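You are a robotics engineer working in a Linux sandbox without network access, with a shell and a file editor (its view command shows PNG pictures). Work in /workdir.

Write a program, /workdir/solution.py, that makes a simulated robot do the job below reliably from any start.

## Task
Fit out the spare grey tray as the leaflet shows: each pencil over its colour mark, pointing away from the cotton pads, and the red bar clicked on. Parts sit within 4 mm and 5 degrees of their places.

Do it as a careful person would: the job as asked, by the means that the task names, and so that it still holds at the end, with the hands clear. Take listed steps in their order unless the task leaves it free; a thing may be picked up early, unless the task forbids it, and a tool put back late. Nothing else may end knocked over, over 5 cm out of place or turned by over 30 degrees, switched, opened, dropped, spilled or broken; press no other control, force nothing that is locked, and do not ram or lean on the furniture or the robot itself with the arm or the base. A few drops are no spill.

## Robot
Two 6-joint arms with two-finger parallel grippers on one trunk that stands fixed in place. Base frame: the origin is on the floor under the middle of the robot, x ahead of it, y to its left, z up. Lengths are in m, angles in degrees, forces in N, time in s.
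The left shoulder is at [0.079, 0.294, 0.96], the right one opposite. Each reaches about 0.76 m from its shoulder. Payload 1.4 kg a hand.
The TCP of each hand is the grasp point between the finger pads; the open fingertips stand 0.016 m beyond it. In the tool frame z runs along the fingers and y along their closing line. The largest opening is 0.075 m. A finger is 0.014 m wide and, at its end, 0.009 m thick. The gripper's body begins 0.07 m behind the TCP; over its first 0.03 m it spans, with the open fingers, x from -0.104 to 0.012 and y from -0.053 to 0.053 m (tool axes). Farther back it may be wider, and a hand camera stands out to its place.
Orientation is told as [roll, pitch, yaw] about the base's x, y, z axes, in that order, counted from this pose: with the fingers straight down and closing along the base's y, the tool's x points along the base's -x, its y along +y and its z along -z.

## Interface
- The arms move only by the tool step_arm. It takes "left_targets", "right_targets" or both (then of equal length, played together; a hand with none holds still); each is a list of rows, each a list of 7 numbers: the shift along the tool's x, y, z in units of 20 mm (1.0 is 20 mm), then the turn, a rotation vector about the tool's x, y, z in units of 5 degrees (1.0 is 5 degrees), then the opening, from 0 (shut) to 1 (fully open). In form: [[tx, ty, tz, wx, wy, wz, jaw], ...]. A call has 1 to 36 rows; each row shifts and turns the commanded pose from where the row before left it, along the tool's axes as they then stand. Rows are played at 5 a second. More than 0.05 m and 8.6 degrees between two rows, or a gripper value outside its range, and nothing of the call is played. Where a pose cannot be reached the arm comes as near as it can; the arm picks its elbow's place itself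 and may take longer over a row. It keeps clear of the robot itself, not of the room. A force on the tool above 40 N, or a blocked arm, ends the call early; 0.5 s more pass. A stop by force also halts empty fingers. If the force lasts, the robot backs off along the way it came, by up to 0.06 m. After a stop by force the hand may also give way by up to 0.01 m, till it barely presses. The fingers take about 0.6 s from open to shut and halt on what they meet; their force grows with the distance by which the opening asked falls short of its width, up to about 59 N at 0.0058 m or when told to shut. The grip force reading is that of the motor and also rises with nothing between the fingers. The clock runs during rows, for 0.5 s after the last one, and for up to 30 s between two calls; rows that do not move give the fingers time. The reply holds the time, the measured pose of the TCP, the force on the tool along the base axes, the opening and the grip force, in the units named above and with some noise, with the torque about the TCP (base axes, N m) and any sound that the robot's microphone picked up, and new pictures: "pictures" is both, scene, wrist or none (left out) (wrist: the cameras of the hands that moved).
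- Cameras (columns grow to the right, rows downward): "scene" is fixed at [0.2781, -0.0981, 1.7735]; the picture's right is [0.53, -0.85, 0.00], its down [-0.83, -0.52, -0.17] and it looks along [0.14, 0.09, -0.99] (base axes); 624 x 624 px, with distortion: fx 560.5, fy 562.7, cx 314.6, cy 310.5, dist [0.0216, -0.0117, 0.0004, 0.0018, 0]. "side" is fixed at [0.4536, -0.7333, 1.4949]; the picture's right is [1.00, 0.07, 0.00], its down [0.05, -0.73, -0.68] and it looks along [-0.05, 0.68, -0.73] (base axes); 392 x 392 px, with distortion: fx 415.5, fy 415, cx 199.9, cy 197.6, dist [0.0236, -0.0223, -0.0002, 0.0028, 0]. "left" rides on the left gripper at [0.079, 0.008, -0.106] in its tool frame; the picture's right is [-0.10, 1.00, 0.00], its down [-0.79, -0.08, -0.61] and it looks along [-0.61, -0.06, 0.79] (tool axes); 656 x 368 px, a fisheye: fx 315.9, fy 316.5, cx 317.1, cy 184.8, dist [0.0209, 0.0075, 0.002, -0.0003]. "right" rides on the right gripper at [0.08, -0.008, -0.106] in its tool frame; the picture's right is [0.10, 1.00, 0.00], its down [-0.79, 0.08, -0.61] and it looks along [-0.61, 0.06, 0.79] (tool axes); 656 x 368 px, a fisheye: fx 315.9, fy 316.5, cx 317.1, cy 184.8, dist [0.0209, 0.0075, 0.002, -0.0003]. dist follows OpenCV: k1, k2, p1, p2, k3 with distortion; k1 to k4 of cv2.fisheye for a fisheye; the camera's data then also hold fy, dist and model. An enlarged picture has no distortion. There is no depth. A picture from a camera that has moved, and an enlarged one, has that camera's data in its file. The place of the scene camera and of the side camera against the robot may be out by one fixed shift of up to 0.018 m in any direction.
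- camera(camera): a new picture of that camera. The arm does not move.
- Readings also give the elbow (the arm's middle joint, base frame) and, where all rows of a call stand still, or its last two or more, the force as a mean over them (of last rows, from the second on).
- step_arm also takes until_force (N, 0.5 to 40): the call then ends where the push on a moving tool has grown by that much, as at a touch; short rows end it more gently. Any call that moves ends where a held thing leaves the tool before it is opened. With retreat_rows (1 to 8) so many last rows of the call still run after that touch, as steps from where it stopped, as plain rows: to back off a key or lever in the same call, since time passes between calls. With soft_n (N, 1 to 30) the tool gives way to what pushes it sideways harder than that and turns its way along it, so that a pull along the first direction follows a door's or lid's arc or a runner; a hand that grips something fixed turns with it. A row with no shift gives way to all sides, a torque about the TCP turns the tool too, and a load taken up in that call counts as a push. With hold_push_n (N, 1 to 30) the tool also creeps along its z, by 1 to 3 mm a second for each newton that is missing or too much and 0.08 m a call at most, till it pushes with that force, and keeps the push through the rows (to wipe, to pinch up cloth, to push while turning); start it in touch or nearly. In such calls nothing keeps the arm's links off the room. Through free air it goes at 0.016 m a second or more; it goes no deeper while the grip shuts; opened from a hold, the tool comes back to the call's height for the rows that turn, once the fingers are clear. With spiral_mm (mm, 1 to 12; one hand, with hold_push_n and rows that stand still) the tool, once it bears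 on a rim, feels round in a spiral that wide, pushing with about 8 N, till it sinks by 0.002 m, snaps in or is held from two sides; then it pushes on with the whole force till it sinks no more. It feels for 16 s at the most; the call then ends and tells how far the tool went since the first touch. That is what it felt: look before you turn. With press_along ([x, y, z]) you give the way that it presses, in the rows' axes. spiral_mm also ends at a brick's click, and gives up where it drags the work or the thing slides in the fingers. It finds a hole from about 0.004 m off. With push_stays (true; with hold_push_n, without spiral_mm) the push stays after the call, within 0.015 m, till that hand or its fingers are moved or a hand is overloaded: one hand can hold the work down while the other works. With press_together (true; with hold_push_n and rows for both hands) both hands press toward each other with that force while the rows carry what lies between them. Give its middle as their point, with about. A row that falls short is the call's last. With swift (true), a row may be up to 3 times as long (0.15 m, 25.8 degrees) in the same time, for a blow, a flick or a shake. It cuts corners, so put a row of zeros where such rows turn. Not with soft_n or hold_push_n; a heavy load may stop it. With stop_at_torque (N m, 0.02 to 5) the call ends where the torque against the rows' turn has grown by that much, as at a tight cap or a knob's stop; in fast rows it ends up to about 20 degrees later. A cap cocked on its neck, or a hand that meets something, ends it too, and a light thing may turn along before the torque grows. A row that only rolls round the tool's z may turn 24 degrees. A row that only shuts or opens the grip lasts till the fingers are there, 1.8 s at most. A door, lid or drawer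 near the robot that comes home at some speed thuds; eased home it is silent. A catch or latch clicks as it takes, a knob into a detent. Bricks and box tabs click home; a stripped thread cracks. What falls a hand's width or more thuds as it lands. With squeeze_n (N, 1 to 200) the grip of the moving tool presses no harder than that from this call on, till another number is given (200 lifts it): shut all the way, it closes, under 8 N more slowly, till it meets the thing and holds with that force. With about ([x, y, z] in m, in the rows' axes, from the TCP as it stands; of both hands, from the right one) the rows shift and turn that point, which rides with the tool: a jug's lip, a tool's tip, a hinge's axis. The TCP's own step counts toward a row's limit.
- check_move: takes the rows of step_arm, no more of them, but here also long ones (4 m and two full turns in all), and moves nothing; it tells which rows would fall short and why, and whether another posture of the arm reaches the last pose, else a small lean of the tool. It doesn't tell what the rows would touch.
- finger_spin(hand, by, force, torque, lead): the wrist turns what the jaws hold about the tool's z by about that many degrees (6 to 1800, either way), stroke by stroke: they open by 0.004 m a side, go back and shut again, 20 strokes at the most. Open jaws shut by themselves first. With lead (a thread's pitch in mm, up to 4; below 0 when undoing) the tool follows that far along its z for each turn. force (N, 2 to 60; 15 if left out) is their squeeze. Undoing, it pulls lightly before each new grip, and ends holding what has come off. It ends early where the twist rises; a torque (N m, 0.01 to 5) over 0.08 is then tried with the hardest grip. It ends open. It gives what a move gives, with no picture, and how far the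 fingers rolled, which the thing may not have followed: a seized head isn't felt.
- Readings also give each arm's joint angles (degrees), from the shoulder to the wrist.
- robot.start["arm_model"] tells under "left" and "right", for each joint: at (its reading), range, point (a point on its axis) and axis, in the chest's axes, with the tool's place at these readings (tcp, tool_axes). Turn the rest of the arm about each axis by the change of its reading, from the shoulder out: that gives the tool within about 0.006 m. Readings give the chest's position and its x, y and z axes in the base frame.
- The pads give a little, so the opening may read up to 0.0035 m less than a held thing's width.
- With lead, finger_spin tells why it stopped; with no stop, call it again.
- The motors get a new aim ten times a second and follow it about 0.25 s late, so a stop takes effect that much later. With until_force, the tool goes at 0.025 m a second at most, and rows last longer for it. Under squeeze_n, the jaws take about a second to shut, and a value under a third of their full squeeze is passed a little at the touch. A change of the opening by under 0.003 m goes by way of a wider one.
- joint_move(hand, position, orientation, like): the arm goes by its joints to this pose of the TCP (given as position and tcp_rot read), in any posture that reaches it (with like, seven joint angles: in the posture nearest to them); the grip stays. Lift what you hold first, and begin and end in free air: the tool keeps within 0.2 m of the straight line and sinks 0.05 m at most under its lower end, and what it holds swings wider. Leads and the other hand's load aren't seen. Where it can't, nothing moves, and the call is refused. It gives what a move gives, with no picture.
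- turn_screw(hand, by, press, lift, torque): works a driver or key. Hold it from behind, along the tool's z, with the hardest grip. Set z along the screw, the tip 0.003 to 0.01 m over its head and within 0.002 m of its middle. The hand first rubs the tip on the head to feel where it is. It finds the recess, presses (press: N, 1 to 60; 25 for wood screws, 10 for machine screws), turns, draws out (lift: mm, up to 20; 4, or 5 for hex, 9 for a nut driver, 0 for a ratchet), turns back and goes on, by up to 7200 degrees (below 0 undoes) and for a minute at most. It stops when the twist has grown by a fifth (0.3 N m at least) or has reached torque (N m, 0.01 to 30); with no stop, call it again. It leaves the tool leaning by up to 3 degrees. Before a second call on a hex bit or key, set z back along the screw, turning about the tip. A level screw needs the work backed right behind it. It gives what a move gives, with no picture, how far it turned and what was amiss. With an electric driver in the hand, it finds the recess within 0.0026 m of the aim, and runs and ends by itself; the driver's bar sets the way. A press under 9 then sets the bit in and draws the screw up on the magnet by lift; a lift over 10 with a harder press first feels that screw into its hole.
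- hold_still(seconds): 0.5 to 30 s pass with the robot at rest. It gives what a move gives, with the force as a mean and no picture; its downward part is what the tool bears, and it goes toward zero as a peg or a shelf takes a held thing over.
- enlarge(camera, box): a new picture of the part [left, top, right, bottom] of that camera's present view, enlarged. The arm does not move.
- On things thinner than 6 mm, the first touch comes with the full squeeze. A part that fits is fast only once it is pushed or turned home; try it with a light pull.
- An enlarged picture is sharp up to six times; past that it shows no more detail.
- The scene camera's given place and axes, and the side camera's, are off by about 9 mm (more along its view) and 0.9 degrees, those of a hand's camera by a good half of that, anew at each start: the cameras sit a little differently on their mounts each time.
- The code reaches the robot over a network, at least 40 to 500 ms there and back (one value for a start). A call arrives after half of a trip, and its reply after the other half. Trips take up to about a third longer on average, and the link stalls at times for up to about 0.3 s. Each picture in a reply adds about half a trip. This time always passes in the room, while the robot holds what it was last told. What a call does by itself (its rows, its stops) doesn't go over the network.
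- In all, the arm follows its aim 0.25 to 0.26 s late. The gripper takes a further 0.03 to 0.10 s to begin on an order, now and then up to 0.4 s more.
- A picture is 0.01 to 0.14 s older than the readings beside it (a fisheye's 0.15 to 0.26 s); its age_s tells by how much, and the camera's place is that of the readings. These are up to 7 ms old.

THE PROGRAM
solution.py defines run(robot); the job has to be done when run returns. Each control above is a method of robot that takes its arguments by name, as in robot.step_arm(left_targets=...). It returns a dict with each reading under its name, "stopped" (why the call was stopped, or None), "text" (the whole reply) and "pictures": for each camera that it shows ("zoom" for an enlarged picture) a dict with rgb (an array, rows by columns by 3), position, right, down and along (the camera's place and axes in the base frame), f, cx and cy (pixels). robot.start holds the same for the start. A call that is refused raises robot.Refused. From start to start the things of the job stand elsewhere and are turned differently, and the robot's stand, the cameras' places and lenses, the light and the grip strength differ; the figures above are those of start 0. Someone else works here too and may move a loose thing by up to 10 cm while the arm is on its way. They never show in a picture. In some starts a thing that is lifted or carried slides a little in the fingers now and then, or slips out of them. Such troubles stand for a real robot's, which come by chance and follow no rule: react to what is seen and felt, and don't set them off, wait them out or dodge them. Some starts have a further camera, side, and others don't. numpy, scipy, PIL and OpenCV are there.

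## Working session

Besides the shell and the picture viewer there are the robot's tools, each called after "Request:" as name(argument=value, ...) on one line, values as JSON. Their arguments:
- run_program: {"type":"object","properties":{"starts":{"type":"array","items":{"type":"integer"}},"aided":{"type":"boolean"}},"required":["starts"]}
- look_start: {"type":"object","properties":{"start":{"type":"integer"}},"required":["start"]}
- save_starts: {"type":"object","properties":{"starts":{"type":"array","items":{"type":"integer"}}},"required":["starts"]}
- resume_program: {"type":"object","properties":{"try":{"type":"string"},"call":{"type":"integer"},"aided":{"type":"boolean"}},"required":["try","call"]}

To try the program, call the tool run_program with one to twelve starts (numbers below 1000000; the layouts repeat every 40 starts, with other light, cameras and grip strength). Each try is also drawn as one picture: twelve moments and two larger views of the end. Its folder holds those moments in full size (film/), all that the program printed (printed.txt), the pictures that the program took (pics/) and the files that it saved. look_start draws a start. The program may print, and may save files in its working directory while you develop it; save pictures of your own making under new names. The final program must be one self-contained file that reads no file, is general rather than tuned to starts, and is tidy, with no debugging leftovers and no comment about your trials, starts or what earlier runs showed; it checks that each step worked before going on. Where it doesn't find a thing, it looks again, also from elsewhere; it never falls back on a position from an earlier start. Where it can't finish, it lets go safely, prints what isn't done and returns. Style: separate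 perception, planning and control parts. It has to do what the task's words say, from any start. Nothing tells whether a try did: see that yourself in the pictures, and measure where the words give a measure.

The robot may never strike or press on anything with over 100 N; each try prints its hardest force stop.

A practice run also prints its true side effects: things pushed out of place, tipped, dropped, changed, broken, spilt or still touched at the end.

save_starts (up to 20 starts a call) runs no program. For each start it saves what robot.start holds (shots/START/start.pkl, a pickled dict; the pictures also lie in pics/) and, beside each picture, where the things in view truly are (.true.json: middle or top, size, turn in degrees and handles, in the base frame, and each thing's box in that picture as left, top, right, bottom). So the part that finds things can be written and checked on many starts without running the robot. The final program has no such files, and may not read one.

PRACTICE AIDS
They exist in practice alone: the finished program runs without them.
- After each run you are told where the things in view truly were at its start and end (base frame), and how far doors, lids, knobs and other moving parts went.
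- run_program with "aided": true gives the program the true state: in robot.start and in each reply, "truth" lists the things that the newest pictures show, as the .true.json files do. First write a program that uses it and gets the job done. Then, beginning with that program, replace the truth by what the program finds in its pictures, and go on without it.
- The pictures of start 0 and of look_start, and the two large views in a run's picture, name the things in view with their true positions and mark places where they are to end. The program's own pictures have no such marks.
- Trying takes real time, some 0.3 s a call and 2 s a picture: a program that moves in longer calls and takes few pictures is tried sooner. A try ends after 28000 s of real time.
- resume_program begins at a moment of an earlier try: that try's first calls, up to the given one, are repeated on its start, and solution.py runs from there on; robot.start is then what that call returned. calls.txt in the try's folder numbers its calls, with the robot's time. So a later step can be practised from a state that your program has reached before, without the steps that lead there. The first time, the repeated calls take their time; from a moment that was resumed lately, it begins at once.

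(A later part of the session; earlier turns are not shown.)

```bash
cd /workdir; for s in 20 21 23 24 8 14; do echo "== $s"; tail -n 12 runs/029_start$s/out.txt | cut -c1-220; tail -n 5 runs/029_start$s/printed.txt | cut -c1-250; done
```

```text
== 20
[85 202]   plan None
[85 202] PRINT first pencil rest: no hand can take it where it lies
[85 202]   free_hands
[85 202] ===== first pencil rest r2251
[91 202] survey scene (360.5 -113.9 739.1 -0.7 -0.1 -0.1)
[91 202]   located first pencil rest (233.6 33.4 20.6 177.7 28.2 0.4) False
[91 202]   plan None
[91 202] PRINT first pencil rest: no hand can take it where it lies
[91 202] PRINT Given up at: first pencil rest
[91 202]   free_hands
[91 202] PRINT Not done: first pencil rest, second pencil rest, pink pencil, purple pencil, blue pencil, turquoise pencil, green pencil, yellow pencil, orange pencil, red pencil, cotton pads, green eraser, pink eraser, r
[91 202] END r2386
== 21
[90 202]   plan None
[90 202] PRINT first pencil rest: no hand can take it where it lies
[90 202]   free_hands
[90 202] ===== first pencil rest r2000
[96 202] survey scene (313.1 -42.2 753.4 0.3 -0.7 0.3)
[96 202]   located first pencil rest (276.4 49.1 6.3 -19.7 -174.2 -0.8) False
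[96 202]   plan None
[96 202] PRINT first pencil rest: no hand can take it where it lies
[96 202] PRINT Given up at: first pencil rest
[96 202]   free_hands
[96 202] PRINT Not done: first pencil rest, second pencil rest, pink pencil, purple pencil, blue pencil, turquoise pencil, green pencil, yellow pencil, orange pencil, red pencil, cotton pads, green eraser, pink eraser, r
[96 202] END r2178
== 23
[89 200]   plan None
[89 200] PRINT first pencil rest: no hand can take it where it lies
[89 200]   free_hands
[89 200] ===== first pencil rest r1032
[95 200] survey scene (408.2 -53.5 734.8 -1.0 0.4 0.4)
[95 200]   located first pencil rest (278.7 66.5 6.2 -178.7 -14.7 7.5) False
[95 200]   plan None
[95 200] PRINT first pencil rest: no hand can take it where it lies
[95 200] PRINT Given up at: first pencil rest
[95 200]   free_hands
[95 200] PRINT Not done: first pencil rest, second pencil rest, pink pencil, purple pencil, blue pencil, turquoise pencil, green pencil, yellow pencil, orange pencil, red pencil, cotton pads, green eraser, pink eraser, r
[95 200] END r1372
== 24
[157 410]   track second pencil rest sh 0.92 n 115 g 0.35 d (-2.2 0.0 -0.5 0.0 -0.2 -0.2)   TRUE-est (6.8 -0.3 -12.6) tilt 0 h18
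[157 410]   plan 0.5 r tip(-15.5 0.0 -3.0) z(1.7 0.0 -9.8) w6.0 open 22 roll -0
[158 418]    jaw 22.0 -> 21.8 0.1 (-0.3 0.2 0.1)
[160 420]    creep (-0.3 0.2 -0.0 0.0 -0.0 0.0) F (0.0 0.1 0.4)
[161 422]    jaw 0.0 -> 0.0 38.5 (0.3 0.1 -0.5)
[161 422] PRINT second pencil rest: the fingers have not shut on it
[161 422] PRINT Given up at: second pencil rest
[161 422]   free_hands
[162 424]    jaw 5.0 -> 11.0 0.0 (-0.0 0.1 -0.2)
[163 425]    creep (1.0 0.5 1.6 0.2 -0.4 0.0) F (0.5 -0.5 -1.0)
[167 435] PRINT Not done: second pencil rest, pink pencil, purple pencil, blue pencil, turquoise pencil, green pencil, yellow pencil, orange pencil, red pencil, cotton pads, green eraser, pink eraser, red bar
[167 435] END r954
== 8
[298 754]   plan 6.4 r tip(-15.5 0.0 -1.8) z(0.0 0.0 -10.0) w43.2 open 62 roll 21
[299 757] EXTRA [('right hand out of reach, approached as far as the arm can', "row 2 (row 2: the arm would meet the robot's body; short by 0.005 m and 1.0 degrees)")]
[300 758] PRINT cotton pads: the right arm falls short
[300 758]   free_hands
[300 758] ===== cotton pads r1599
[300 758]   plan 6.4 r tip(-15.5 0.0 -1.8) z(0.0 0.0 -10.0) w43.2 open 62 roll 21
[301 761] EXTRA [('right hand out of reach, approached as far as the arm can', "row 2 (row 2: the arm would meet the robot's body; short by 0.005 m and 1.0 degrees)")]
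[302 762] PRINT cotton pads: the right arm falls short
[302 762] PRINT Given up at: cotton pads
[302 762]   free_hands
[304 771] PRINT Not done: purple pencil, cotton pads, green eraser, pink eraser, red bar
[304 771] END r1611
== 14
[461 1052]   plan None
[461 1052] PRINT red pencil: no hand can take it where it lies
[461 1052]   free_hands
[461 1052] ===== red pencil r2638
[467 1052] survey scene (249.4 -62.9 747.0 0.1 0.1 -0.8)
[467 1052]   located red pencil (66.6 274.6 17.1 0.3 0.3 -89.9) True
[467 1052]   plan None
[467 1052] PRINT red pencil: no hand can take it where it lies
[467 1052] PRINT Given up at: red pencil
[467 1052]   free_hands
[467 1052] PRINT Not done: orange pencil, red pencil, cotton pads, green eraser, pink eraser, red bar
[467 1052] END r2661
```

```bash
cd /workdir; cat src/00_head.py src/20_model.py src/21_parts.py src/45_plan.py
```

```text
import contextlib
import copy
import functools
import itertools
import math
from collections import namedtuple

import cv2
import numpy as np
from scipy import ndimage
from scipy.optimize import linprog
from scipy.spatial import ConvexHull
from scipy.spatial.transform import Rotation
# ======================================================================
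# Models: the board, the tray, the parts and the hand
#
# The board's frame has its origin on the board under the tray's middle, x across the tray
# (from the red mark to the pink one), y along it (from the marks to the pads) and z up.
# A part's frame has its origin in the part's middle, x along it and z up as it is to sit.
# ======================================================================

UNKNOWN = "unknown"
COLOURS = ("red", "orange", "yellow", "green", "turquoise", "blue", "purple", "pink")
TONES = {name: np.log(np.array(rgb) + 8.0) for name, rgb in {
    "wood": (165, 140, 95), "table": (163, 157, 136), "backdrop": (150, 140, 115),
    "floor": (101, 91, 74), "wall": (100, 93, 79), "rim": (127, 122, 109), "rail": (130, 100, 65),
    "red": (188, 54, 49), "orange": (230, 114, 38), "yellow": (235, 197, 40),
    "green": (78, 161, 59), "turquoise": (49, 163, 145), "blue": (54, 79, 157),
    "purple": (124, 66, 128), "pink": (240, 145, 160), "cedar": (228, 165, 110),
    "divider": (212, 202, 172), "rest": (54, 51, 44), "bar": (172, 60, 47),
    "pads": (220, 210, 181), "pink eraser": (220, 129, 112), "green eraser": (120, 165, 111),
    "band": (205, 155, 80), "finger": (65, 61, 52)}.items()}
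SIDE_SHADE = 0.5
GROUNDS = ("wood", "table", "floor")
CREASED = ("rail", "wall", "divider", "pads", "pink eraser", "green eraser")

BOARD_HEIGHT = 748.0
BOARD_X, BOARD_Y, TABLE_Z = (-85, 255), (-305, 375), -8.0
WORK_X, WORK_Y = (-115, 340), (-410, 480)
FLOOR_Z, RIB_Z, RIM_Z = 4.1, 10.0, 30.0
TRAY_HALF = (67.0, 151.0)
PITCH = 15.5
DIVIDER_Y, REST_Y, BAR_Y, PENCIL_Y = 38.5, (-5.0, -105.0), -55.0, -58.0
RACK_X, RACK_Y, RACK_Z = -48.0 + 38.0 * np.arange(8), 275.0, 18.8
DIVIDER_STAND = (175.0, 120.0)
PENCIL_RADIUS, PAINT = 3.55, (-87.5, 69.0)
FINGERTIP, FULL_OPENING = 16.0, 75.0


def rod(axis, span, centre, radii, material, sides=12, sharp=True):
    angles = np.arange(sides) * 2 * np.pi / sides
    return Solid([np.insert(np.array(centre) + r * np.array([math.cos(a), math.sin(a)]), axis, s)
                  for a in angles for s, r in zip(span, radii)], material, sharp)


def notched(span, notches, depth, heights, width, material):
    """A rail along x with V notches in its top."""
    low, high = heights
    solids = [box(span, width, (low, high - depth), material)]
    for a, b in zip([None] + list(notches), list(notches) + [None]):
        left = [(span[0], high - depth), (span[0], high)] if a is None else [(a, high - depth), (a + depth, high)]
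        right = [(span[1], high - depth), (span[1], high)] if b is None else [(b, high - depth), (b - depth, high)]
        solids.append(prism(left + right, 1, width, material))
    return solids


def mark_x(colour):
    return (COLOURS.index(colour) - 3.5) * PITCH


def board_solids():
    solids = [box(BOARD_X, BOARD_Y, (TABLE_Z, 0), "wood"),
              box((-105, 345), (-400, 600), (-40, TABLE_Z), "table", False)]
    for s in (-1, 1):
        for t in (-1, 1):
            solids.append(box((s * 71, s * 77), (t * 135, t * 161), (0, 7), "rail"))
            solids.append(box((s * 51, s * 77), (t * 155, t * 161), (0, 7), "rail"))
        for y, half in ((-10, 3.4), (55, 3.4), (DIVIDER_STAND[1], 1.9)):
            solids.append(box((145, 205), (y + s * half, y + s * (half + 4)), (0, 5.5), "rail"))
    for y in (RACK_Y - 45, RACK_Y + 45):
        solids += notched((-65, 235), RACK_X, 7, (0, 20.8), (y - 4, y + 4), "rail")
    return solids


def tray_solids():
    wx, wy = TRAY_HALF
    solids = [box((-wx, wx), (-wy, wy), (0, FLOOR_Z), "floor", False)]
    for colour in COLOURS:
        x = (mark_x(colour) - 4, mark_x(colour) + 4)
        solids.append(box(x, (-146, -122), (FLOOR_Z, FLOOR_Z + 0.1), colour))
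        solids.append(box(x, (-wy, -wy + 0.3), (5, 27), colour))
    for s in (-1, 1):
        solids.append(box((s * wx, s * (wx + 2.1)), (-149, 149), (0, 28.5), "wall"))
        solids.append(box((-65, 65), (s * wy, s * (wy + 2)), (0, 28.5), "wall"))
        solids.append(rod(1, (-149, 149), (s * 68.65, 28.9), (1.3, 1.3), "rim"))
        solids.append(rod(0, (-65, 65), (s * 152.6, 28.9), (1.3, 1.3), "rim"))
        for t in (-1, 1):
            solids.append(box((s * 65, s * 70.3), (t * 149, t * 154.3), (0, 30.3), UNKNOWN, False))
            solids.append(box((s * 69, s * 73), (BAR_Y + t * 7.7, BAR_Y + t * 10.7), (16, 30), UNKNOWN, False))
        for y, half, top in ((DIVIDER_Y, 5, 28), (REST_Y[0], 6.4, 20), (REST_Y[1], 6.4, 20)):
            solids.append(box((s * 62, s * wx), (y - half, y + half), (0, top), UNKNOWN, False))
    ribs = [((x - 1.5, x + 1.5), (52, 142)) for x in (-2.5, 1.9, 53.1)]
    ribs += [((-60, -10), (y - 1.5, y + 1.5)) for y in (61, 91.7, 105.3, 135.7)]
    return solids + [box(x, y, (0, RIB_Z), "wall", False) for x, y in ribs]


def surroundings():
    """What the hand must keep clear of besides: the table top and the leaning leaflet."""
    return [box((-400, 700), (-700, 900), (-60, TABLE_Z), "table", False),
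            prism([(345, TABLE_Z), (520, 327), (600, 327), (600, TABLE_Z)], 1, (-450, 420), UNKNOWN, False)]


def chest_solids():
    """The plate that carries the arms, in the base frame."""
    return [box((-200, 160), (-430, 430), (845, 919), UNKNOWN, False)]


def block(size, material):
    return [box(*((-s / 2, s / 2) for s in size), material)]


def pads_solids():
    return block((95.2, 43.2, 24.4), "pads") + block((2.5, 44, 25), "band")


def pencil_solids(colour):
    r = PENCIL_RADIUS
    return [rod(0, PAINT, (0, 0), (r, r), colour, 16),
            rod(0, (PAINT[1], 81), (0, 0), (r, 1.6), "cedar", 8),
            rod(0, (81, 87.3), (0, 0), (1.6, 0.3), colour, 8)]


def rest_solids():
    return notched((-66.3, 66.3), [mark_x(c) for c in COLOURS], 6.9, (-8.8, 8.8), (-3, 3), "rest")


def bar_solids():
    solids = [box((-73.5, 73.5), (-7, 7), (-3.1, -0.6), "bar"),
              box((-24, 24), (-4, 4), (-0.6, 11.4), "bar"),
              box((-58.7, 58.7), (-5, 5), (-9.3, -3.1), "bar")]
    return solids + [prism([(s * 73.5, -3.1), (s * 70.6, -3.1), (s * 70.6, -9.5), (s * 72.5, -11.4),
                            (s * 73.5, -11.4)], 1, (-7, 7), "bar") for s in (-1, 1)]


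def finger_solids(opening, material="finger"):
    """The two fingers in the tool's frame."""
    sections = [(FINGERTIP, 6.5, -6.5, 0.1, 2.95, 2.95), (-11.1, 6.4, -28.5, 0.78, 7.9, 4.0),
                (-50.0, 7.0, -65.7, 4.2, 24.0, 10.0)]
    return [Solid([(x, side * (opening / 2 + y), z) for z, front, back, inner, outer, rear in pair
                   for x, y in ((front, inner), (back, inner), (front, outer), (back, rear))], material)
            for side in (-1, 1) for pair in (sections[:2], sections[1:])]


def hand_solids(opening):
    """The room that a hand takes up, in the tool's frame: its fingers, in steps from the tips, and all the rest."""
    fingers = [box((back, 7), (side * opening / 2, side * (opening / 2 + thickness)), z, UNKNOWN)
               for z, back, thickness in (((2.5, FINGERTIP), -7, 9), ((-14, 2.5), -30.5, 9.5),
                                          ((-35, -14), -51, 18), ((-70, -35), -88, 25)) for side in (-1, 1)]
    body = [box((-104, 12), (-53, 53), (-100, -70), UNKNOWN), box((-85, 0), (-40, 40), (-250, -100), UNKNOWN),
            box((0, 70), (-14, 14), (-130, -104), UNKNOWN), box((64, 96), (-24, 24), (-126, -92), UNKNOWN)]
    return fingers, body


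@functools.lru_cache(maxsize=None)
def hand_points(opening):
    """Points on the fingers and on the rest of a hand, for an opening in whole millimetres."""
    fingers, body = hand_solids(opening)
    return np.vstack([wire(fingers[:2], 3.5), wire(fingers[2:4], 5), wire(fingers[4:], 11)]), wire(body, 18)


def hand_mask(opening):
    """What of the hand may hide things from its camera, with a margin."""
    solids = [box((-104, 16), (-opening / 2 - 30, opening / 2 + 30), (-75, -49), UNKNOWN, False),
              box((-104, 16), (-56, 56), (-130, -62), UNKNOWN, False)]
    for finger in finger_solids(opening):
        grown = finger.corners[:, None] + 0.8 * np.array(list(itertools.product((-1, 1), repeat=3)))
        solids.append(Solid(grown.reshape(-1, 3), UNKNOWN, False))
    return solids
class Part:
    """A thing to fit: its shape, its place in the tray, and where it is believed to be.

    `rolls` are the turns about its long axis in which it can lie, `twins` the turns that leave it
    looking the same, and `bite` how far below its top the fingertips take it. It is `seated` while
    notches or slots hold it true. It has no `pose` while it is held or lost. `tried` lists its picks.
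    It is `fitted` once it has been seen in its place, or else `left` as near to it as it can be brought.
    """

    TOLERANCE = np.array([3.3, 4.5])

    def __init__(self, name, kind, material, solids, goal, rolls, twins, bite):
        self.name, self.kind, self.material, self.solids = name, kind, material, solids
        self.goal, self.rolls, self.twins, self.bite = goal, rolls, twins, bite
        self.points = wire(solids, 4.0)
        self.half = np.abs(self.points).max(0)
        self.pose, self.tried = None, []
        self.seated = self.fitted = self.left = False

    def lies(self):
        """The ways in which it can lie along a given line."""
        ends = (0, 180) if self.kind == "pencil" else (0,)
        return [turn(Z_AXIS, end) @ turn(X_AXIS, roll) for end in ends for roll in self.rolls]

    def upright(self, t):
        """The same pose, named so that the part's z points as far up as it can."""
        if self.kind == "pencil":
            return t @ turn(X_AXIS, math.degrees(math.atan2(-t[2, 1], t[2, 2])))
        return max((t @ twin for twin in self.twins), key=lambda p: round(p[2, 2], 3))

    def sits(self, t, leniency=1.0):
        """Tells whether a pose is near enough to the part's place, below which it cannot truly be."""
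        if t is None:
            return False
        t = shift(z=max(self.goal[2, 3] - t[2, 3], 0)) @ self.upright(t)
        return any(np.all(gap(self.goal, t @ twin) < leniency * self.TOLERANCE) for twin in self.twins)

    def seen_at(self, t):
        """Takes note of the pose that the part shows in at its place, or that it does not (None)."""
        self.fitted = self.sits(t)
        self.seated = self.fitted and self.kind != "block"
        self.pose = self.pose if t is None else self.upright(t)
        if self.seated:
            self.pose = self.goal @ shift(carry(inverse(self.goal), t[:3, 3])[0] * (self.kind == "pencil"))


def parts_in_order():
    """The parts in the order of the leaflet's steps."""
    reversible = [np.eye(4), turn(Z_AXIS, 180)]
    even = reversible + [turn(X_AXIS, 180), turn(Y_AXIS, 180)]
    any_roll = (0, 90, -90, 180)
    parts = [Part("divider", "wall", "divider", block((132.6, 3, 26), "divider"),
                  shift(0, DIVIDER_Y, FLOOR_Z + 13), (0, 90), even, 12.0)]
    parts += [Part(name + " pencil rest", "wall", "rest", rest_solids(), shift(0, y, FLOOR_Z + 8.8),
                   any_roll, reversible, 12.5) for name, y in zip(("first", "second"), REST_Y)]
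    parts += [Part(colour + " pencil", "pencil", colour, pencil_solids(colour),
                   shift(mark_x(colour), PENCIL_Y, 19.7) @ turn(Z_AXIS, -90), (0,), [np.eye(4)], 7.3)
              for colour in reversed(COLOURS)]
    parts.append(Part("cotton pads", "block", "pads", pads_solids(),
                      shift(27.5, 97, FLOOR_Z + 12.2) @ turn(Z_AXIS, 90), (0, 90), even, 14.0))
    parts += [Part(name, "block", name, block((55.6, 23.6, 14.8), name), shift(-35, y, FLOOR_Z + 7.2),
                   (0, 90), even, 6.5) for name, y in (("green eraser", 76.5), ("pink eraser", 120.5))]
    parts.append(Part("red bar", "bar", "bar", bar_solids(), shift(0, BAR_Y, 33.1), any_roll, reversible, 8.0))
    return parts


class World:
    """The board with all that is known to lie on it or beside it."""

    def __init__(self):
        self.board, self.tray, self.parts = board_solids(), tray_solids(), parts_in_order()

    def shapes(self, wanted):
        """The solids of the wanted ones among the parts that lie at a known place."""
        return [s for p in self.parts if p.pose is not None and wanted(p) for s in placed(p.solids, p.pose)]

    def solids(self, without=None):
        return self.board + self.tray + self.shapes(lambda part: part is not without)

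    def obstacles(self, without=None):
        """What a hand has to keep clear of. The fingertips may just touch the ground."""
        return [s.at(shift(z=-2.5)) if s.material in GROUNDS else s for s in self.solids(without) + surroundings()]

    def resting(self, part, level):
        """The pose in which a part, let down from a level pose, comes to lie on what is under it."""
        along, across = level[:3, 0], np.cross(Z_AXIS, level[:3, 0])
        width = np.abs(across @ level[:3, :3]) @ part.half
        u, v = (a.ravel() for a in np.meshgrid(np.linspace(-1, 1, 61) * (part.half[0] - 0.7),
                                               np.array([-1, 0, 1]) * max(width - 1.2, 0.3)))
        offsets = u[:, None] * along + v[:, None] * across
        over = turn(along, 180)
        belly = height_at(placed(part.solids, over @ pose(level[:3, :3])), carry(over, offsets))
        solids, points = self.solids(part), level[:3, 3] + offsets
        leeway = (-0.7, 0.7) if part.kind == "pencil" else (-2, -1, 0, 1, 2)
        ground = np.min([height_at(solids, points + side * across) for side in leeway], 0)
        needed = (np.maximum(ground, TABLE_Z) + belly).clip(-100)
        answer = linprog([1, 1, 1, 0.3 * width, 0.3 * width], -np.column_stack([np.ones_like(u), u, -u, v, -v]),
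                         -needed, bounds=[(None, None)] + [(0, 0.5)] * 4).x
        pitch, roll = np.arctan([answer[1] - answer[2], answer[3] - answer[4]])
        rotation = rotation_of(along * roll * (width > 10) - across * pitch)
        return pose(rotation @ level[:3, :3], [*level[:2, 3], answer[0]])

    def lying(self, part, level):
        """Where a part lies near a level pose, and how unsure that is (in the part's frame)."""
        guess = self.resting(part, level)
        covariance = lying_spread(guess, 4, 0.9, 1.3, 3)
        for x, y in ((5, 0), (-5, 0), (0, 4), (0, -4)):
            other = self.resting(part, shift(*(x * level[:3, 0] + y * np.cross(Z_AXIS, level[:3, 0]))) @ level)
            other[:2, 3] = guess[:2, 3]
            step = step_of(inverse(guess) @ other)
            covariance += np.outer(step, step) / 4
        return guess, covariance


def lying_spread(t, level, height, tilt, yaw):
    """The covariance, in its own frame, of a part that lies at pose `t`."""
< truncated lines 295-411 >
...np.min([margins(model, t) for t in rising + crossing + sinking], 0)
        ways.append((min(room - 9 - min(count, 6), chest - 24, slack * 5), rising + crossing + sinking))
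        if ways[-1][0] > 0:
            break
    return max(ways, key=lambda way: way[0])[1]


class Planner:
    """Ways to bring one part to its place: straight, by way of a free spot, or from hand to hand."""

    LEANS = (-30, -20, -10, 0, 10, 20, 28, 36, 46)
    ROLLS = (0, 12, 21, 30, 38, 46)
    STOPOVER, HANDOVER = 5.0, 8.0

    def __init__(self, world, models, part):
        self.world, self.models, self.part = world, models, part
        self.obstacles = world.obstacles(part)

    def grasps(self, face):
        """Grasps by either hand that come down the z of `face` and close along its y."""
        part, points = self.part, carry(inverse(face), self.part.points)
        half = points[:, 0].max()
        for offset in (13.25 if part.kind == "pencil" else PITCH) * np.arange(-4, 5):
            if abs(offset) > half - 10:
                continue
            slab = points[np.abs(points[:, 0] - offset) < 6.9]
            top = slab[:, 2].max()
            across = slab[slab[:, 2] > top - part.bite, 1]
            for end, lean in itertools.product((0, 180), self.LEANS):
                corner = np.clip(lean / 5, -4.3, 4.3) * (-1 if end else 1) * (np.ptp(slab[:, 2]) < part.bite - 1)
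                tip = (offset + corner, (across.min() + across.max()) / 2,
                       top - part.bite + 4 * abs(math.sin(math.radians(lean))))
                hold = face @ pointing(tip, end, lean, FINGERTIP)
                x, _, z = carry(inverse(hold) @ face, (half if end else -half, 0, 0))
                unseen = min(max(10 - heading((z + 106, 79 - x)), 0) / 4, 1.7) ** 2
                cost = (lean / 20) ** 2 + 2.5 * (offset / half) ** 2 + unseen
                yield from (Grasp(hand, hold, np.ptp(across), cost, face) for hand in self.models)

    def rolled(self, grasp, degrees):
        """The turn, in the part's frame, that swings a hand sideways round what it grips."""
        centre = np.zeros(3) if self.part.kind == "pencil" else carry(grasp.hold, (0, 0, FINGERTIP - 4))
        return pivot(centre, grasp.face[:3, 0], degrees)

    def reachable_picks(self):
        """Grasps that an arm reaches where the part lies, each with a cost and the hand's roll."""
        part = self.part
        face = max((turn(X_AXIS, a) for a in (0, 90, 180, 270)), key=lambda f: (part.pose @ f)[2, 2])
        ease = 25 if part.kind == "pencil" else 14
        in_tray = np.all(np.abs(part.pose[:2, 3]) < TRAY_HALF)
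        faces = [face, face @ turn(Z_AXIS, 90)] if 2 * part.half[0] < FULL_OPENING - 10 else [face]
        for grasp in itertools.chain(*map(self.grasps, faces)):
            for size in self.ROLLS[:{"block": 4, "pencil": 6}.get(part.kind, 5)]:
                efforts = {roll: effort(self.models[grasp.hand], part.pose @ self.rolled(grasp, roll) @ grasp.hold)
                           for roll in {size, -size}}
                yield from ((grasp.cost + cost + (roll / ease) ** 2, grasp, roll)
                            for roll, cost in efforts.items() if cost < np.inf)
                if min(efforts.values()) < 0.3 and not in_tray:
                    break

    def roomy_pick(self, cost, grasp, roll):
        """A pick with its depth and its opening fitted to what lies around."""
        part, picks = self.part, []
        itself = placed(part.solids, part.pose)
        span = grasp.width + 8 * abs(math.sin(math.radians(roll))) * (part.kind != "pencil")
        most = part.bite - (5.6 if part.kind == "pencil" else 4.3) + 3 * abs(grasp.hold[:3, 2] @ grasp.face[:3, 0])
        for rise in np.linspace(0, most, int(most / 1.3) + 2):
            lifted = grasp._replace(hold=shift(*rise * grasp.face[:3, 2]) @ grasp.hold, cost=grasp.cost + 2.5 * rise / part.bite)
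            tool = part.pose @ self.rolled(grasp, roll) @ lifted.hold
            shut = crowding(self.obstacles, tool, grasp.width)
            for spare, tight in ((16, 0.0), (10, 0.6), (6, 2.0)) if shut < np.inf else ():
                opening = min(span + spare, FULL_OPENING)
                crowded = max(shut, crowding(self.obstacles + itself, tool, opening))
                picks.append(Pick(cost + lifted.cost - grasp.cost + tight + crowded, lifted, tool, opening))
                if crowded < shut + 0.3:
                    break
            if picks and shut < 0.4 and picks[-1].cost < np.inf:
                break
        return min(picks, key=lambda p: p.cost, default=None)

    def tilts(self):
        """Turns, with their costs, out of which the part falls into its place: a roll, or one end up."""
        part = self.part
        if part.kind == "pencil":
            return [((roll / 25) ** 2, turn(X_AXIS, roll)) for roll in (0, 14, -14, 26, -26)]
        raised = [(1.5 + angle / 20, pivot(part.half * (end, 0, -1), Y_AXIS, end * angle))
                  for end in (-1, 1) for angle in (15, 20, 26) if part.kind == "block"]
        return [(0.0, np.eye(4))] + [(cost, tilt) for cost, tilt in raised
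                                     if clearance(self.obstacles, carry(part.goal @ tilt, part.points)).min() > 1]

    def seats(self, grasp):
        """Poses at the part's place in which a grasp may let go of it, with their costs."""
        part, model = self.part, self.models[grasp.hand]
        for twin, (awkward, tilt) in itertools.product(part.twins, self.tilts):
            seat = part.goal @ tilt @ twin
            if (seat @ grasp.hold)[2, 2] < -0.65 and abs(grasp.hold[0, 1]) < 0.5:
                cost = awkward + effort(model, seat @ grasp.hold)
                if part.kind == "wall" and cost < np.inf:
                    cost = max(cost, effort(model, dipped(part, seat, grasp.hold, 3, RIM_Z, DIP), 0.0))
                if cost < np.inf:
                    yield cost, seat

    def ending(self, grasp):
        """How a grasp best lets go of the part at its place, or just over it; None if it cannot."""
        opening = grasp.width + (4.0 if self.part.kind == "pencil" else 7.0)
        if self.part.kind == "pencil":
            offsets = [(0.4 * abs(aside) + 0.15 * lift, shift(aside, 0, lift))
                       for aside in (0, 2, -2) for lift in (0, 2.5, 5, 8, 11, 15)]
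        else:
            lifts = (0, 2.5, 5, 8, 12, 17) if self.part.kind == "block" else (0, 1.5, 3, 5)
            offsets = [(0.6 * lift, shift(z=lift)) for lift in lifts]
        options = [(cost + more, offset @ seat) for cost, seat in self.seats(grasp) for more, offset in offsets]
        return cheapest(options, lambda cost, place: Put(
            cost + crowding(self.obstacles, place @ grasp.hold, opening), place, opening, True), 5)

    def finishers(self):
        """Good grasps for the last leg, of each hand and from each end, with the cost of that leg."""
        groups = {}
        for grasp in self.grasps(np.eye(4)):
            cost = grasp.cost + min((cost for cost, _ in self.seats(grasp)), default=np.inf)
            key = grasp.hand, grasp.hold[0, 0] > 0, np.sign(round(carry(grasp.hold, (0, 0, FINGERTIP))[0] / 40))
            groups.setdefault(key, []).append((cost, grasp))
        best = [option for options in groups.values() for option in sorted(options, key=lambda o: o[0])[:2]]
        endings = [(grasp, self.ending(grasp)) for cost, grasp in best if cost < np.inf]
        return [grasp._replace(cost=grasp.cost + ending.cost) for grasp, ending in endings if ending]

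    def free_spots(self):
        """Level poses on the board, with their costs, at which there is room for the part."""
        part, cell = self.part, 4.0
        taken = np.ones((int(np.ptp(BOARD_X) / cell) + 2, int(np.ptp(BOARD_Y) / cell) + 2), np.uint8)
        taken[1:-1, 1:-1] = 0
        corner = np.array([BOARD_X[0], BOARD_Y[0]]) - cell / 2
        for solid in self.world.solids(part):
            if solid.corners[:, 2].max() > 1:
                cv2.fillConvexPoly(taken, cv2.convexHull(np.int32((solid.corners[:, :2] - corner) / cell + 0.5)[:, ::-1].copy()), 1)
        room = ndimage.distance_transform_edt(1 - taken) * cell
        outline = np.array(list(itertools.product(np.linspace(-1, 1, 13), (-1, 1), (0,)))) * part.half
        spots = []
        for x, y, yaw in itertools.product(range(*BOARD_X, 25), range(*BOARD_Y, 25), range(0, 360, 30)):
            spot = shift(x, y) @ turn(Z_AXIS, yaw)
            least = ndimage.map_coordinates(room, ((carry(spot, outline)[:, :2] - corner) / cell).T, order=0).min()
            if least > 10:
                spots.append(((max(30 - least, 0) / 15) ** 2, spot))
        return spots[::len(spots) // 400 + 1]

    def laid_out(self, face):
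        """The part's poses on the free spots when the z of `face` points up, with their costs."""
        lie = shift(z=-carry(inverse(face), self.part.points)[:, 2].min()) @ inverse(face)
        return [(cost, spot @ lie) for cost, spot in self.free_spots]

    def stopovers(self):
        """Free spots from which some finisher reaches the part, with the cost of all that follows."""
        last_legs = sorted(self.finishers, key=lambda grasp: grasp.cost)
        options = []
        for cost, spot in self.laid_out(np.eye(4)):
            best = np.inf
            for grasp in last_legs:
                if grasp.cost < best:
                    best = min(best, grasp.cost + effort(self.models[grasp.hand], spot @ grasp.hold))
            options.append((self.STOPOVER + cost + best, spot))
        return options

    def set_down(self, grasp, options):
        """The best of some spots for a grasp to leave the part on; None if it reaches none."""
        def refine(cost, spot):
            tool, opening = spot @ grasp.hold, grasp.width + 8
            cost += effort(self.models[grasp.hand], tool) if tool[2, 2] < -0.65 else np.inf
            if cost < np.inf:
                lifted = shift(z=max(0.0, 1.0 - carry(tool, hand_points(math.ceil(opening))[0])[:, 2].min()))
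                return Put(cost + crowding(self.obstacles, lifted @ tool, opening), lifted @ spot, opening, False)
            return None
        return cheapest(options, refine, 6)

    def aside(self, grasp):
        """Where a grasp lays the part down when it cannot go on: on a free spot, else right below."""
        face = min((turn(X_AXIS, a) for a in (0, 90, 180, 270)), key=lambda f: f[:3, 2] @ grasp.hold[:3, 2])
        here = self.models[grasp.hand].tool() @ inverse(grasp.hold)
        options = [(cost + gap(here, spot)[0] / 200, spot) for cost, spot in self.laid_out(face)]
        return self.set_down(grasp, options) or Put(0.0, self.world.resting(self.part, levelled(here)), grasp.width + 8, False)

    def meeting(self, cost, giver, taker):
        """Where two hands best meet to pass the part between their grasps; None if they cannot."""
        fingers, body = hand_points(math.ceil(taker.width + 24))
        others = placed(sum(hand_solids(giver.width + 12), []), giver.hold)
        room = min(clearance(others, carry(taker.hold, points)).min() - margin
                   for points, margin in ((fingers, 4), (body, 7)))
        if room < 0:
            return None
        down = giver.hold[:3, 2] + taker.hold[:3, 2]
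        roll = math.degrees(math.atan2(-down[1], -down[2]) if np.hypot(*down[1:]) > 0.3 else math.pi / 2)
        options = []
        for yaw, more in itertools.product(range(0, 360, 20), (0, -20, 20, 180)):
            rotation = turn(Z_AXIS, yaw) @ turn(X_AXIS, roll + more)
            ways = [(self.models[g.hand].in_base(rotation @ g.hold)[1:3, 2] * (1 if g.hand == "right" else -1, -1))
                    for g in (giver, taker)]
            if np.all(np.array(ways) > (0.3, -0.15)):
                options += [(cost + (max(8 - room, 0) / 8) ** 2 + (wrap(more, 180) / 30) ** 2 + abs(y) / 200,
                             shift(*carry(self.models[giver.hand].base, (x, y, BOARD_HEIGHT + 95))) @ rotation)
                            for x, y in itertools.product((350, 410), (0, -90, 90))]

        def refine(cost, place):
            tools = [(self.models[g.hand], place @ g.hold @ shift(z=back)) for g in (giver, taker) for back in (0, -45)]
            for model, tool in tools:
                cost += effort(model, tool, 0.0) / 2 if cost < np.inf else 0
            if cost < np.inf:
                cost += sum(crowding(self.obstacles, tool, FULL_OPENING) for _, tool in tools)
            return Handover(cost, place, taker)
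        return cheapest(options, refine, 4)

    def onward(self, grasp, keep=None):
        """What best follows once a grasp holds the part: a Put or a Handover; None if nothing can.

        The free spot of `keep`, to which the hand is already on its way, is kept if it will do.
        """
        part = self.part
        if isinstance(keep, Put) and not keep.final:
            return self.set_down(grasp, [(0.0, keep.place)]) or self.onward(grasp)
        ways = [self.ending(grasp)]
        if ways[0] is None or (ways[0].cost > self.STOPOVER and keep is None):
            if abs(grasp.hold[1, 2]) < 0.7 and any((twin @ grasp.hold)[2, 2] < -0.65 for twin in part.twins):
                ways.append(self.set_down(grasp, self.stopovers))
            else:
                options = [(self.HANDOVER + taker.cost, grasp, taker._replace(hold=twin @ taker.hold))
                           for taker in self.finishers for twin in part.twins if taker.hand != grasp.hand]
                ways.append(cheapest(options, self.meeting, 3))
        return min((way for way in ways if way), key=lambda way: way.cost, default=None)

    def plan(self, keep=None):
        """The pick that begins the best whole way; None if there is none.

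        A pick like `keep`, for which the hand is already on its way, is preferred; one tried before is not.
        """
        def bonus(grasp):
            alike = [other and other.hand == grasp.hand and max(gap(other.hold, grasp.hold)) < 9
                     for other in [keep] + self.part.tried]
            return 2.0 * (keep is not None and not alike[0]) + 1.5 * sum(alike[1:])

        def refine(_, cost, grasp, roll):
            pick = self.roomy_pick(cost, grasp, roll)
            onward = pick and pick.cost < np.inf and self.onward(pick.grasp)
            return pick._replace(cost=pick.cost + onward.cost) if onward else None

        options, detour = [], self.STOPOVER if self.part.pose[2, 2] > 0.7 else self.HANDOVER
        for cost, grasp, roll in self.reachable_picks():
            rest = min((cost for cost, _ in self.seats(grasp)), default=np.inf)
            options.append((cost + bonus(grasp) + min(rest, detour), cost + bonus(grasp), grasp, roll))
        return cheapest(options, refine, 30 if self.part.kind == "block" else 8)
```

```bash
cd /workdir; cat src/60_job.py
```

```text
# ======================================================================
# Control: the job
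# ======================================================================


class GiveUp(Exception):
    """The job cannot be finished."""


class Scout:
    """Moves the cameras to where they show what has to be known."""

    SWEEP = ((170, -220), (200, 0), (170, 220), (0, 220), (0, 0), (0, -240))

    def __init__(self, lookout, crew, world):
        self.lookout, self.crew, self.world = lookout, crew, world

    def look(self, arm, without=None):
        """A look from where a hand is. If that is at odds with the board, it finds its bearings from higher up."""
        view = self.lookout.look(arm, self.crew.beside(arm), without)
        if not view.at_odds:
            return view
        if len(self.crew.at_work()) == 1:
            arm.model.loosen()
            for swing in (40, -40, 0):
                self.aim(arm, (40, 0, 0), [swing], 190)
                if self.lookout.look(arm, [], without).fixed:
                    break
        raise Setback("the board does not show where it should")

    def aim(self, arm, spot, swings, distance, slant=10):
        """Points a hand at a spot, turned by one of `swings` from the arm's line of reach, as far as it can."""
        reach = heading(np.asarray(spot) - carry(arm.model.base, arm.kinematics.points[0]))
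        target = vantage(arm.model, spot, [reach + swing for swing in swings], distance, slant)
        if target is not None:
            with contextlib.suppress(OutOfReach):
                self.crew.travel(arm, target)

    def look_from(self, arm, spot, swings, distance, without=None, slant=10):
        self.aim(arm, spot, swings, distance, slant)
        return self.look(arm, without)

    def first_survey(self):
        for arm in self.crew.at_work():
            arm.anchor()
            self.crew.swing_aside(arm)
        surveys = (self.lookout.survey(camera) for camera in self.lookout.cameras)
        survey = next((survey for survey in surveys if survey), None)
        if survey is None:
            raise Setback("the board does not show")
        self.lookout.locate(survey, self.world.parts)
        for model in self.crew.models.values():
            model.begin(self.lookout.board)

    def calibrate(self, hand):
        """Finds the camera's seat on a hand, and the arm's errors, from a few looks at the tray."""
        arm = self.crew.call_up(hand)
        model, views = arm.model, []
        for y, swing, distance in ((60, 45, 160), (-60, -50, 110), (0, 0, 130), (60, 50, 100), (0, 0, 80)):
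            views.append(self.look_from(arm, (10, y, 0), [swing], distance))
            if model.mount is model.lens:
                mount = fit_mount(views, model.lens, arm.opening)
                model.mount = model.mount if mount is None else mount
        mount = fit_mount(views, model.lens, arm.opening)
        if mount is None or sum(view.fixed for view in views) < 2:
            raise Setback("its pictures do not match the board and the fingers")
        model.mount = mount

    def look_round(self, arm, part):
        """Looks from other sides for a part that does not show where it was. Tells whether it is found."""
        for swings, distance in (((-45, 45), 110), ((0,), 170)):
            if self.lookout.track(self.look_from(arm, part.pose[:3, 3], swings, distance, part), part):
                return True
        return False

    def search(self, part):
        """Looks for a part with the fixed cameras, and then with the hands' cameras all over the board."""
        self.crew.call_up()
        for camera in self.lookout.cameras:
            survey = self.lookout.survey(camera)
            if survey:
                self.lookout.locate(survey, [part])
            if part.pose is not None:
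                return
        for x, y in self.SWEEP:
            in_base = carry(self.lookout.board, (x, y, 0))
            view = self.look_from(self.crew.call_up("left" if in_base[1] > 0 else "right"), (x, y, 0), [0], 150)
            if self.lookout.track(view, part):
                return
        raise Setback("it is nowhere to be seen")

    def inspect(self, part, view=None):
        """Takes note of how a part sits in its place. Unless a view leaves no doubt, it looks from the side."""
        arm, block = self.crew.nearest(), part.kind == "block"
        along = heading(part.goal[:3, 0]) - heading(part.goal[:3, 3] - arm.model.stand[:3, 3])
        sightings = [s for s in [view and self.lookout.in_place(view, part)] if s and s.likely]
        settled = sightings and not block and sightings[0].clear and part.sits(sightings[0].pose, 0.6)
        wanted = 2 if block else len(sightings) + (not settled)
        for swing, distance in ((90, 90), (40, 110), (150, 100)):
            if len(sightings) < wanted:
                view = self.look_from(arm, part.goal[:3, 3], [along - swing, along + swing], distance, part,
                                      slant=25 if block else 10)
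                sightings += [s for s in [self.lookout.in_place(view, part, *sightings[-1:])] if s.likely]
        part.seen_at(sightings[-1].pose if sightings else None)

    def review(self):
        """Looks over all that has been laid loose into the tray, and more closely where it seems to have moved."""
        for kind, y in (("pencil", PENCIL_Y), ("block", DIVIDER_Y + 45)):
            view = self.look_from(self.crew.nearest(), (0, y, RIM_Z), [0], 110)
            for part in self.world.parts:
                if part.fitted and part.kind == kind:
                    sighting = self.lookout.in_place(view, part)
                    if not (sighting.likely and part.sits(sighting.pose)):
                        self.inspect(part)


class Fitter:
    """Picks parts up and brings them to their places."""

    def __init__(self, scout):
        self.scout, self.lookout, self.crew, self.world = scout, scout.lookout, scout.crew, scout.world

    def planner(self, part):
        return Planner(self.world, self.crew.models, part)

    def fit(self, part):
        """Brings a part to its place. One that is nearly there, and cannot be taken again, is left."""
        for _ in range(3):
            if part.pose is None:
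                self.scout.search(part)
            if part.sits(part.pose, 3):
                self.scout.inspect(part)
            if part.fitted:
                return
            if part.sits(part.pose, 3) and (len(part.tried) > 3 or self.planner(part).plan() is None):
                part.left = True
                return
            self.deliver(self.pick_up(part))
            if part.fitted:
                return
        raise Setback("it has only been moved about")

    def pick_up(self, part):
        """Takes a part where it lies, and tells which arm holds it."""
        pick, looked_round = self.planner(part).plan(), False
        for _ in range(5):
            if pick is None:
                part.pose = None
                raise Setback("no hand can take it where it lies")
            arm = self.crew.call_up(pick.grasp.hand)
            self.crew.travel(arm, outlook(arm.model, pick.tool))
            if not self.lookout.track(self.scout.look(arm, part), part) and not looked_round:
                looked_round = self.scout.look_round(arm, part)
                if not looked_round:
                    part.pose = None
                    raise Setback("it is not where it was")
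            pick = self.planner(part).plan(pick.grasp)
            if pick and pick.grasp.hand == arm.hand and max(gap(arm.pose, outlook(arm.model, pick.tool))) < 18:
                arm.set_jaw(pick.opening)
                arm.move([backed_off(pick.tool, 16)])
                part.tried.append(pick.grasp)
                self.grip(arm, part, part.pose, pick.grasp, pick.tool)
                part.pose, part.seated = None, False
                arm.creep(shift(z=8) @ arm.pose)
                arm.move([shift(z=HOVER - 8) @ arm.pose])
                return arm
        raise Setback("it does not keep still")

    def grip(self, arm, part, part_pose, grasp, tool):
        """Moves open fingers round a part, down onto the ground if it is that low, and shuts them on it."""
        arm.creep(tool)
        arm.settle(tool, 1.5)
        if gap(arm.pose, tool)[0] > 4:
            raise Setback("the fingers have met something")
        grounds = [solid for solid in self.world.solids(part) if solid.material in GROUNDS]
        if clearance(grounds, carry(tool, hand_points(math.ceil(grasp.width))[0])).min() < 2:
            arm.creep(shift(z=-4) @ tool)
        arm.set_jaw(0, squeeze_n=12 if part.material == "pads" else 25)
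        if not max(grasp.width - 6, 0.8) < arm.opening < grasp.width + (7 if part.kind == "bar" else 4):
            raise Setback("the fingers have not shut on it")
        offset = step_of(inverse(part_pose @ grasp.hold) @ arm.pose)
        arm.part, arm.grasp = part, grasp._replace(hold=grasp.hold @ nudge(offset * [1, 0, 1, 0, 1, 0]),
                                                   width=max(grasp.width, arm.opening))

    def check_hold(self, arm):
        """Takes note of how the hand's camera now shows the part in the hand."""
        view = self.scout.look(arm)
        hold = self.lookout.in_hand(view, arm) if arm.opening > 0.8 else None
        if hold is None:
            raise Setback("it does not show in the hand")
        arm.grasp = arm.grasp._replace(hold=hold)

    def deliver(self, arm):
        """Brings a held part to its place, or to a free spot from which it can be taken better."""
        part = arm.part
        way = self.planner(part).onward(arm.grasp)
        for _ in range(5):
            if way is None:
                raise Setback("it cannot be brought to its place as it is held")
            if isinstance(way, Handover):
                arm = self.hand_over(arm, way)
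            else:
                self.crew.travel(arm, shift(z=HOVER) @ way.place @ arm.grasp.hold)
                self.check_hold(arm)
            way = self.planner(part).onward(arm.grasp, way)
            if isinstance(way, Put) and max(gap(arm.part_pose, shift(z=HOVER) @ way.place)) < 14:
                break
        else:
            raise Setback("it does not keep still in the hand")
        settings = {"wall": self.slot_in, "pencil": self.lay, "block": self.nest, "bar": self.click_on}
        (settings[part.kind] if way.final else self.lower)(arm, way.place)
        self.let_go(arm, way)
        if way.final and part.kind == "bar":
            part.seen_at(part.goal)
        elif way.final:
            self.scout.inspect(part, None if part.kind == "wall" else self.scout.look(arm, part))
            if not part.fitted:
                raise Setback("it does not sit in its place")

    def hand_over(self, giver, meeting):
        """Passes a part to the other hand, and tells which arm that is."""
        part, grasp = giver.part, meeting.grasp
        taker = self.crew.arms[grasp.hand]
        self.crew.travel(giver, meeting.place @ giver.grasp.hold)
        self.check_hold(giver)
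        taker.set_jaw(grasp.width + 24)
        where = giver.part_pose
        self.crew.travel(taker, where @ grasp.hold @ shift(z=-75))
        for back in (65, 35):
            taker.move([where @ grasp.hold @ shift(z=-back)])
            where = self.lookout.offered(self.scout.look(taker), giver, where)
            if where is None:
                raise Setback("the other hand does not see it")
        taker.move([where @ grasp.hold @ shift(z=-16)])
        self.grip(taker, part, where, grasp, where @ grasp.hold)
        giver.set_jaw(giver.grasp.width + 12)
        giver.part = None
        giver.move([giver.pose @ shift(z=-55)], 6)
        giver.set_jaw(FULL_OPENING)
        self.crew.park(giver)
        return taker

    @staticmethod
    def lower(arm, place):
        tool = place @ arm.grasp.hold
        arm.move([shift(z=12) @ tool])
        arm.settle(shift(z=12) @ tool, 1.8)
        if arm.creep(tool) < 5:
            arm.settle(tool, 1.5)

    def lay(self, arm, place):
        """Brings a pencil over its notches, and corrects its place along them by a last look."""
        self.lower(arm, place)
        self.check_hold(arm)
        arm.settle(place @ arm.grasp.hold, (1.8, 0.9, 2.0))

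    def nest(self, arm, place):
        """Lowers a block between the ribs of its pocket, a little aside each time that it catches on one."""
        axes = np.abs(arm.part.goal[:3, :3])
        for aside in (0, 0, 1.5, -1.5):
            aim = place @ shift(y=aside)
            arm.move([shift(z=10) @ aim @ arm.grasp.hold], 6)
            self.check_hold(arm)
            arm.settle(shift(z=10) @ aim @ arm.grasp.hold, axes @ (1.5, 0.9, 2.0))
            if arm.creep(shift(z=-1.5) @ aim @ arm.grasp.hold) < 3.6:
                arm.settle(shift(z=0.5) @ aim @ arm.grasp.hold, axes @ (1.3, 4.0, 3.5))
                return
        raise Setback("it does not go down into its pocket")

    def slot_in(self, arm, place):
        """Dips one end of a wall into the tray, slides that end home, and lets the other follow."""
        part = arm.part
        depth, insets = (21.0, (1.8, 4.0, 0.0, 2.5)) if part.material == "divider" else (24.5, (6.0, 8.0, 4.0))

        def at(inset, height, tilt):
            return dipped(part, place, arm.grasp.hold, inset, height, tilt)

        for inset in insets:
            arm.move([at(inset, RIM_Z + 6, DIP)], 8)
            self.check_hold(arm)
            arm.settle(at(inset, RIM_Z + 6, DIP), 1.3)
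            if (arm.creep(at(inset, depth, DIP)) < 4.5
                    and arm.creep(at(-3, depth, DIP), at(-3, depth - 1, 0), at(-1, 15, 0)) < 4.5
                    and arm.creep(at(0, FLOOR_Z - 1.5, 0)) < 5.5):
                return
            self.lift(arm, RIM_Z + 8)
        raise Setback("it does not go down its slots")

    def click_on(self, arm, place):
        """Sets the bar's legs over the rim and presses it down, a little aside each time that it does not snap."""
        arm.heard = ""
        for x, y in ((0, 0), (0, 0), (2.5, 0), (-2.5, 0), (0, 1.5), (0, -1.5)):
            self.lower(arm, shift(x, y, 2) @ place)
            arm.press(20)
            if "snap" in arm.heard or "click" in arm.heard:
                return
            self.lift(arm, RIM_Z + 12)
            self.check_hold(arm)
        raise Setback("it does not click on")

    @staticmethod
    def lift(arm, height):
        """Raises a hand until it and its load are above a height."""
        rise = height - carry(arm.pose, arm.points())[:, 2].min()
        if rise > 0:
            arm.move([shift(z=rise) @ arm.pose], 5, learn=False)

    def let_go(self, arm, put):
        part, where = arm.part, arm.part_pose
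        arm.set_jaw(put.opening)
        part.pose, arm.part = part.upright(where if put.final else self.world.resting(part, levelled(where))), None
        arm.creep(backed_off(arm.pose, 12))
        arm.move([shift(z=HOVER) @ arm.pose])
        arm.set_jaw(FULL_OPENING)

    def free_hands(self):
        """After a setback: lays down what a hand still holds, and leaves the hands open and clear."""
        for arm in sorted(self.crew.at_work(), key=lambda arm: arm.part is not None):
            if arm.part and arm.opening < max(arm.grasp.width - 6, 0.8):
                arm.part = None
            if arm.part:
                self.crew.call_up(arm.hand)
                self.lift(arm, RIM_Z + 35)
                put = self.planner(arm.part).aside(arm.grasp)
                self.crew.travel(arm, shift(z=RIM_Z + 35) @ put.place @ arm.grasp.hold)
                self.lower(arm, put.place)
                self.let_go(arm, put)
            elif arm.jaw < FULL_OPENING:
                arm.set_jaw(max(arm.jaw, arm.opening + 5))
                arm.creep(backed_off(arm.pose, 12))
                self.lift(arm, RIM_Z + 15)
                arm.set_jaw(FULL_OPENING)


class Job:
    """The leaflet's steps in their order, each checked and begun anew where it has not worked."""

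    def __init__(self, robot):
        self.troubles = (Setback, robot.Refused)
        self.world = World()
        self.crew = Crew(robot, self.world)
        self.scout = Scout(Lookout(robot, self.world), self.crew, self.world)
        self.fitter = Fitter(self.scout)

    def persist(self, name, step, attempts):
        for attempt in range(attempts):
            try:
                if attempt:
                    self.fitter.free_hands()
                return step()
            except self.troubles as trouble:
                print(f"{name}: {trouble}")
        raise GiveUp(name)

    def do(self):
        self.persist("first survey", self.scout.first_survey, 3)
        for hand in self.crew.arms:
            self.persist(f"{hand} camera", functools.partial(self.scout.calibrate, hand), 3)
        *contents, bar = self.world.parts
        self.complete(contents)
        self.fit(bar)
        self.persist("review", self.scout.review, 3)

    def fit(self, part):
        self.persist(part.name, functools.partial(self.fitter.fit, part), 6)

    def complete(self, parts):
        """Fits those of some parts that are not in their places, until a review finds them all there."""
        for _ in range(3):
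            for part in parts:
                if not (part.fitted or part.left):
                    self.fit(part)
            self.persist("review", self.scout.review, 3)
            if all(part.fitted or part.left for part in parts):
                return
        raise GiveUp("parts do not stay in their places")

    def withdraw(self):
        self.fitter.free_hands()
        self.crew.call_up()


def run(robot):
    job = Job(robot)
    try:
        job.do()
    except GiveUp as step:
        print(f"Given up at: {step}")
    try:
        job.persist("withdrawing", job.withdraw, 3)
    except GiveUp:
        print("Not done: the hands are not clear")
    missing = [part.name for part in job.world.parts if not part.fitted]
    print("Not done: " + ", ".join(missing) if missing else "The tray is fitted out.")
```

Request:
save_starts(starts=[20,21,22,23,24,25,26,27,28,29])

```text
shots/20: start.pkl, pics/000_scene.true.json, pics/000_right.true.json, pics/000_left.true.json, pics/000_side.true.json
shots/21: start.pkl, pics/000_scene.true.json, pics/000_right.true.json, pics/000_left.true.json, pics/000_side.true.json
shots/22: start.pkl, pics/000_scene.true.json, pics/000_right.true.json, pics/000_left.true.json, pics/000_side.true.json
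shots/23: start.pkl, pics/000_scene.true.json, pics/000_right.true.json, pics/000_left.true.json, pics/000_side.true.json
shots/24: start.pkl, pics/000_scene.true.json, pics/000_right.true.json, pics/000_left.true.json, pics/000_side.true.json
shots/25: start.pkl, pics/000_scene.true.json, pics/000_right.true.json, pics/000_left.true.json, pics/000_side.true.json
shots/26: start.pkl, pics/000_scene.true.json, pics/000_right.true.json, pics/000_left.true.json, pics/000_side.true.json
shots/27: start.pkl, pics/000_scene.true.json, pics/000_right.true.json, pics/000_left.true.json, pics/000_side.true.json
shots/28: start.pkl, pics/000_scene.true.json, pics/000_right.true.json, pics/000_left.true.json, pics/000_side.true.json
shots/29: start.pkl, pics/000_scene.true.json, pics/000_right.true.json, pics/000_left.true.json, pics/000_side.true.json
```

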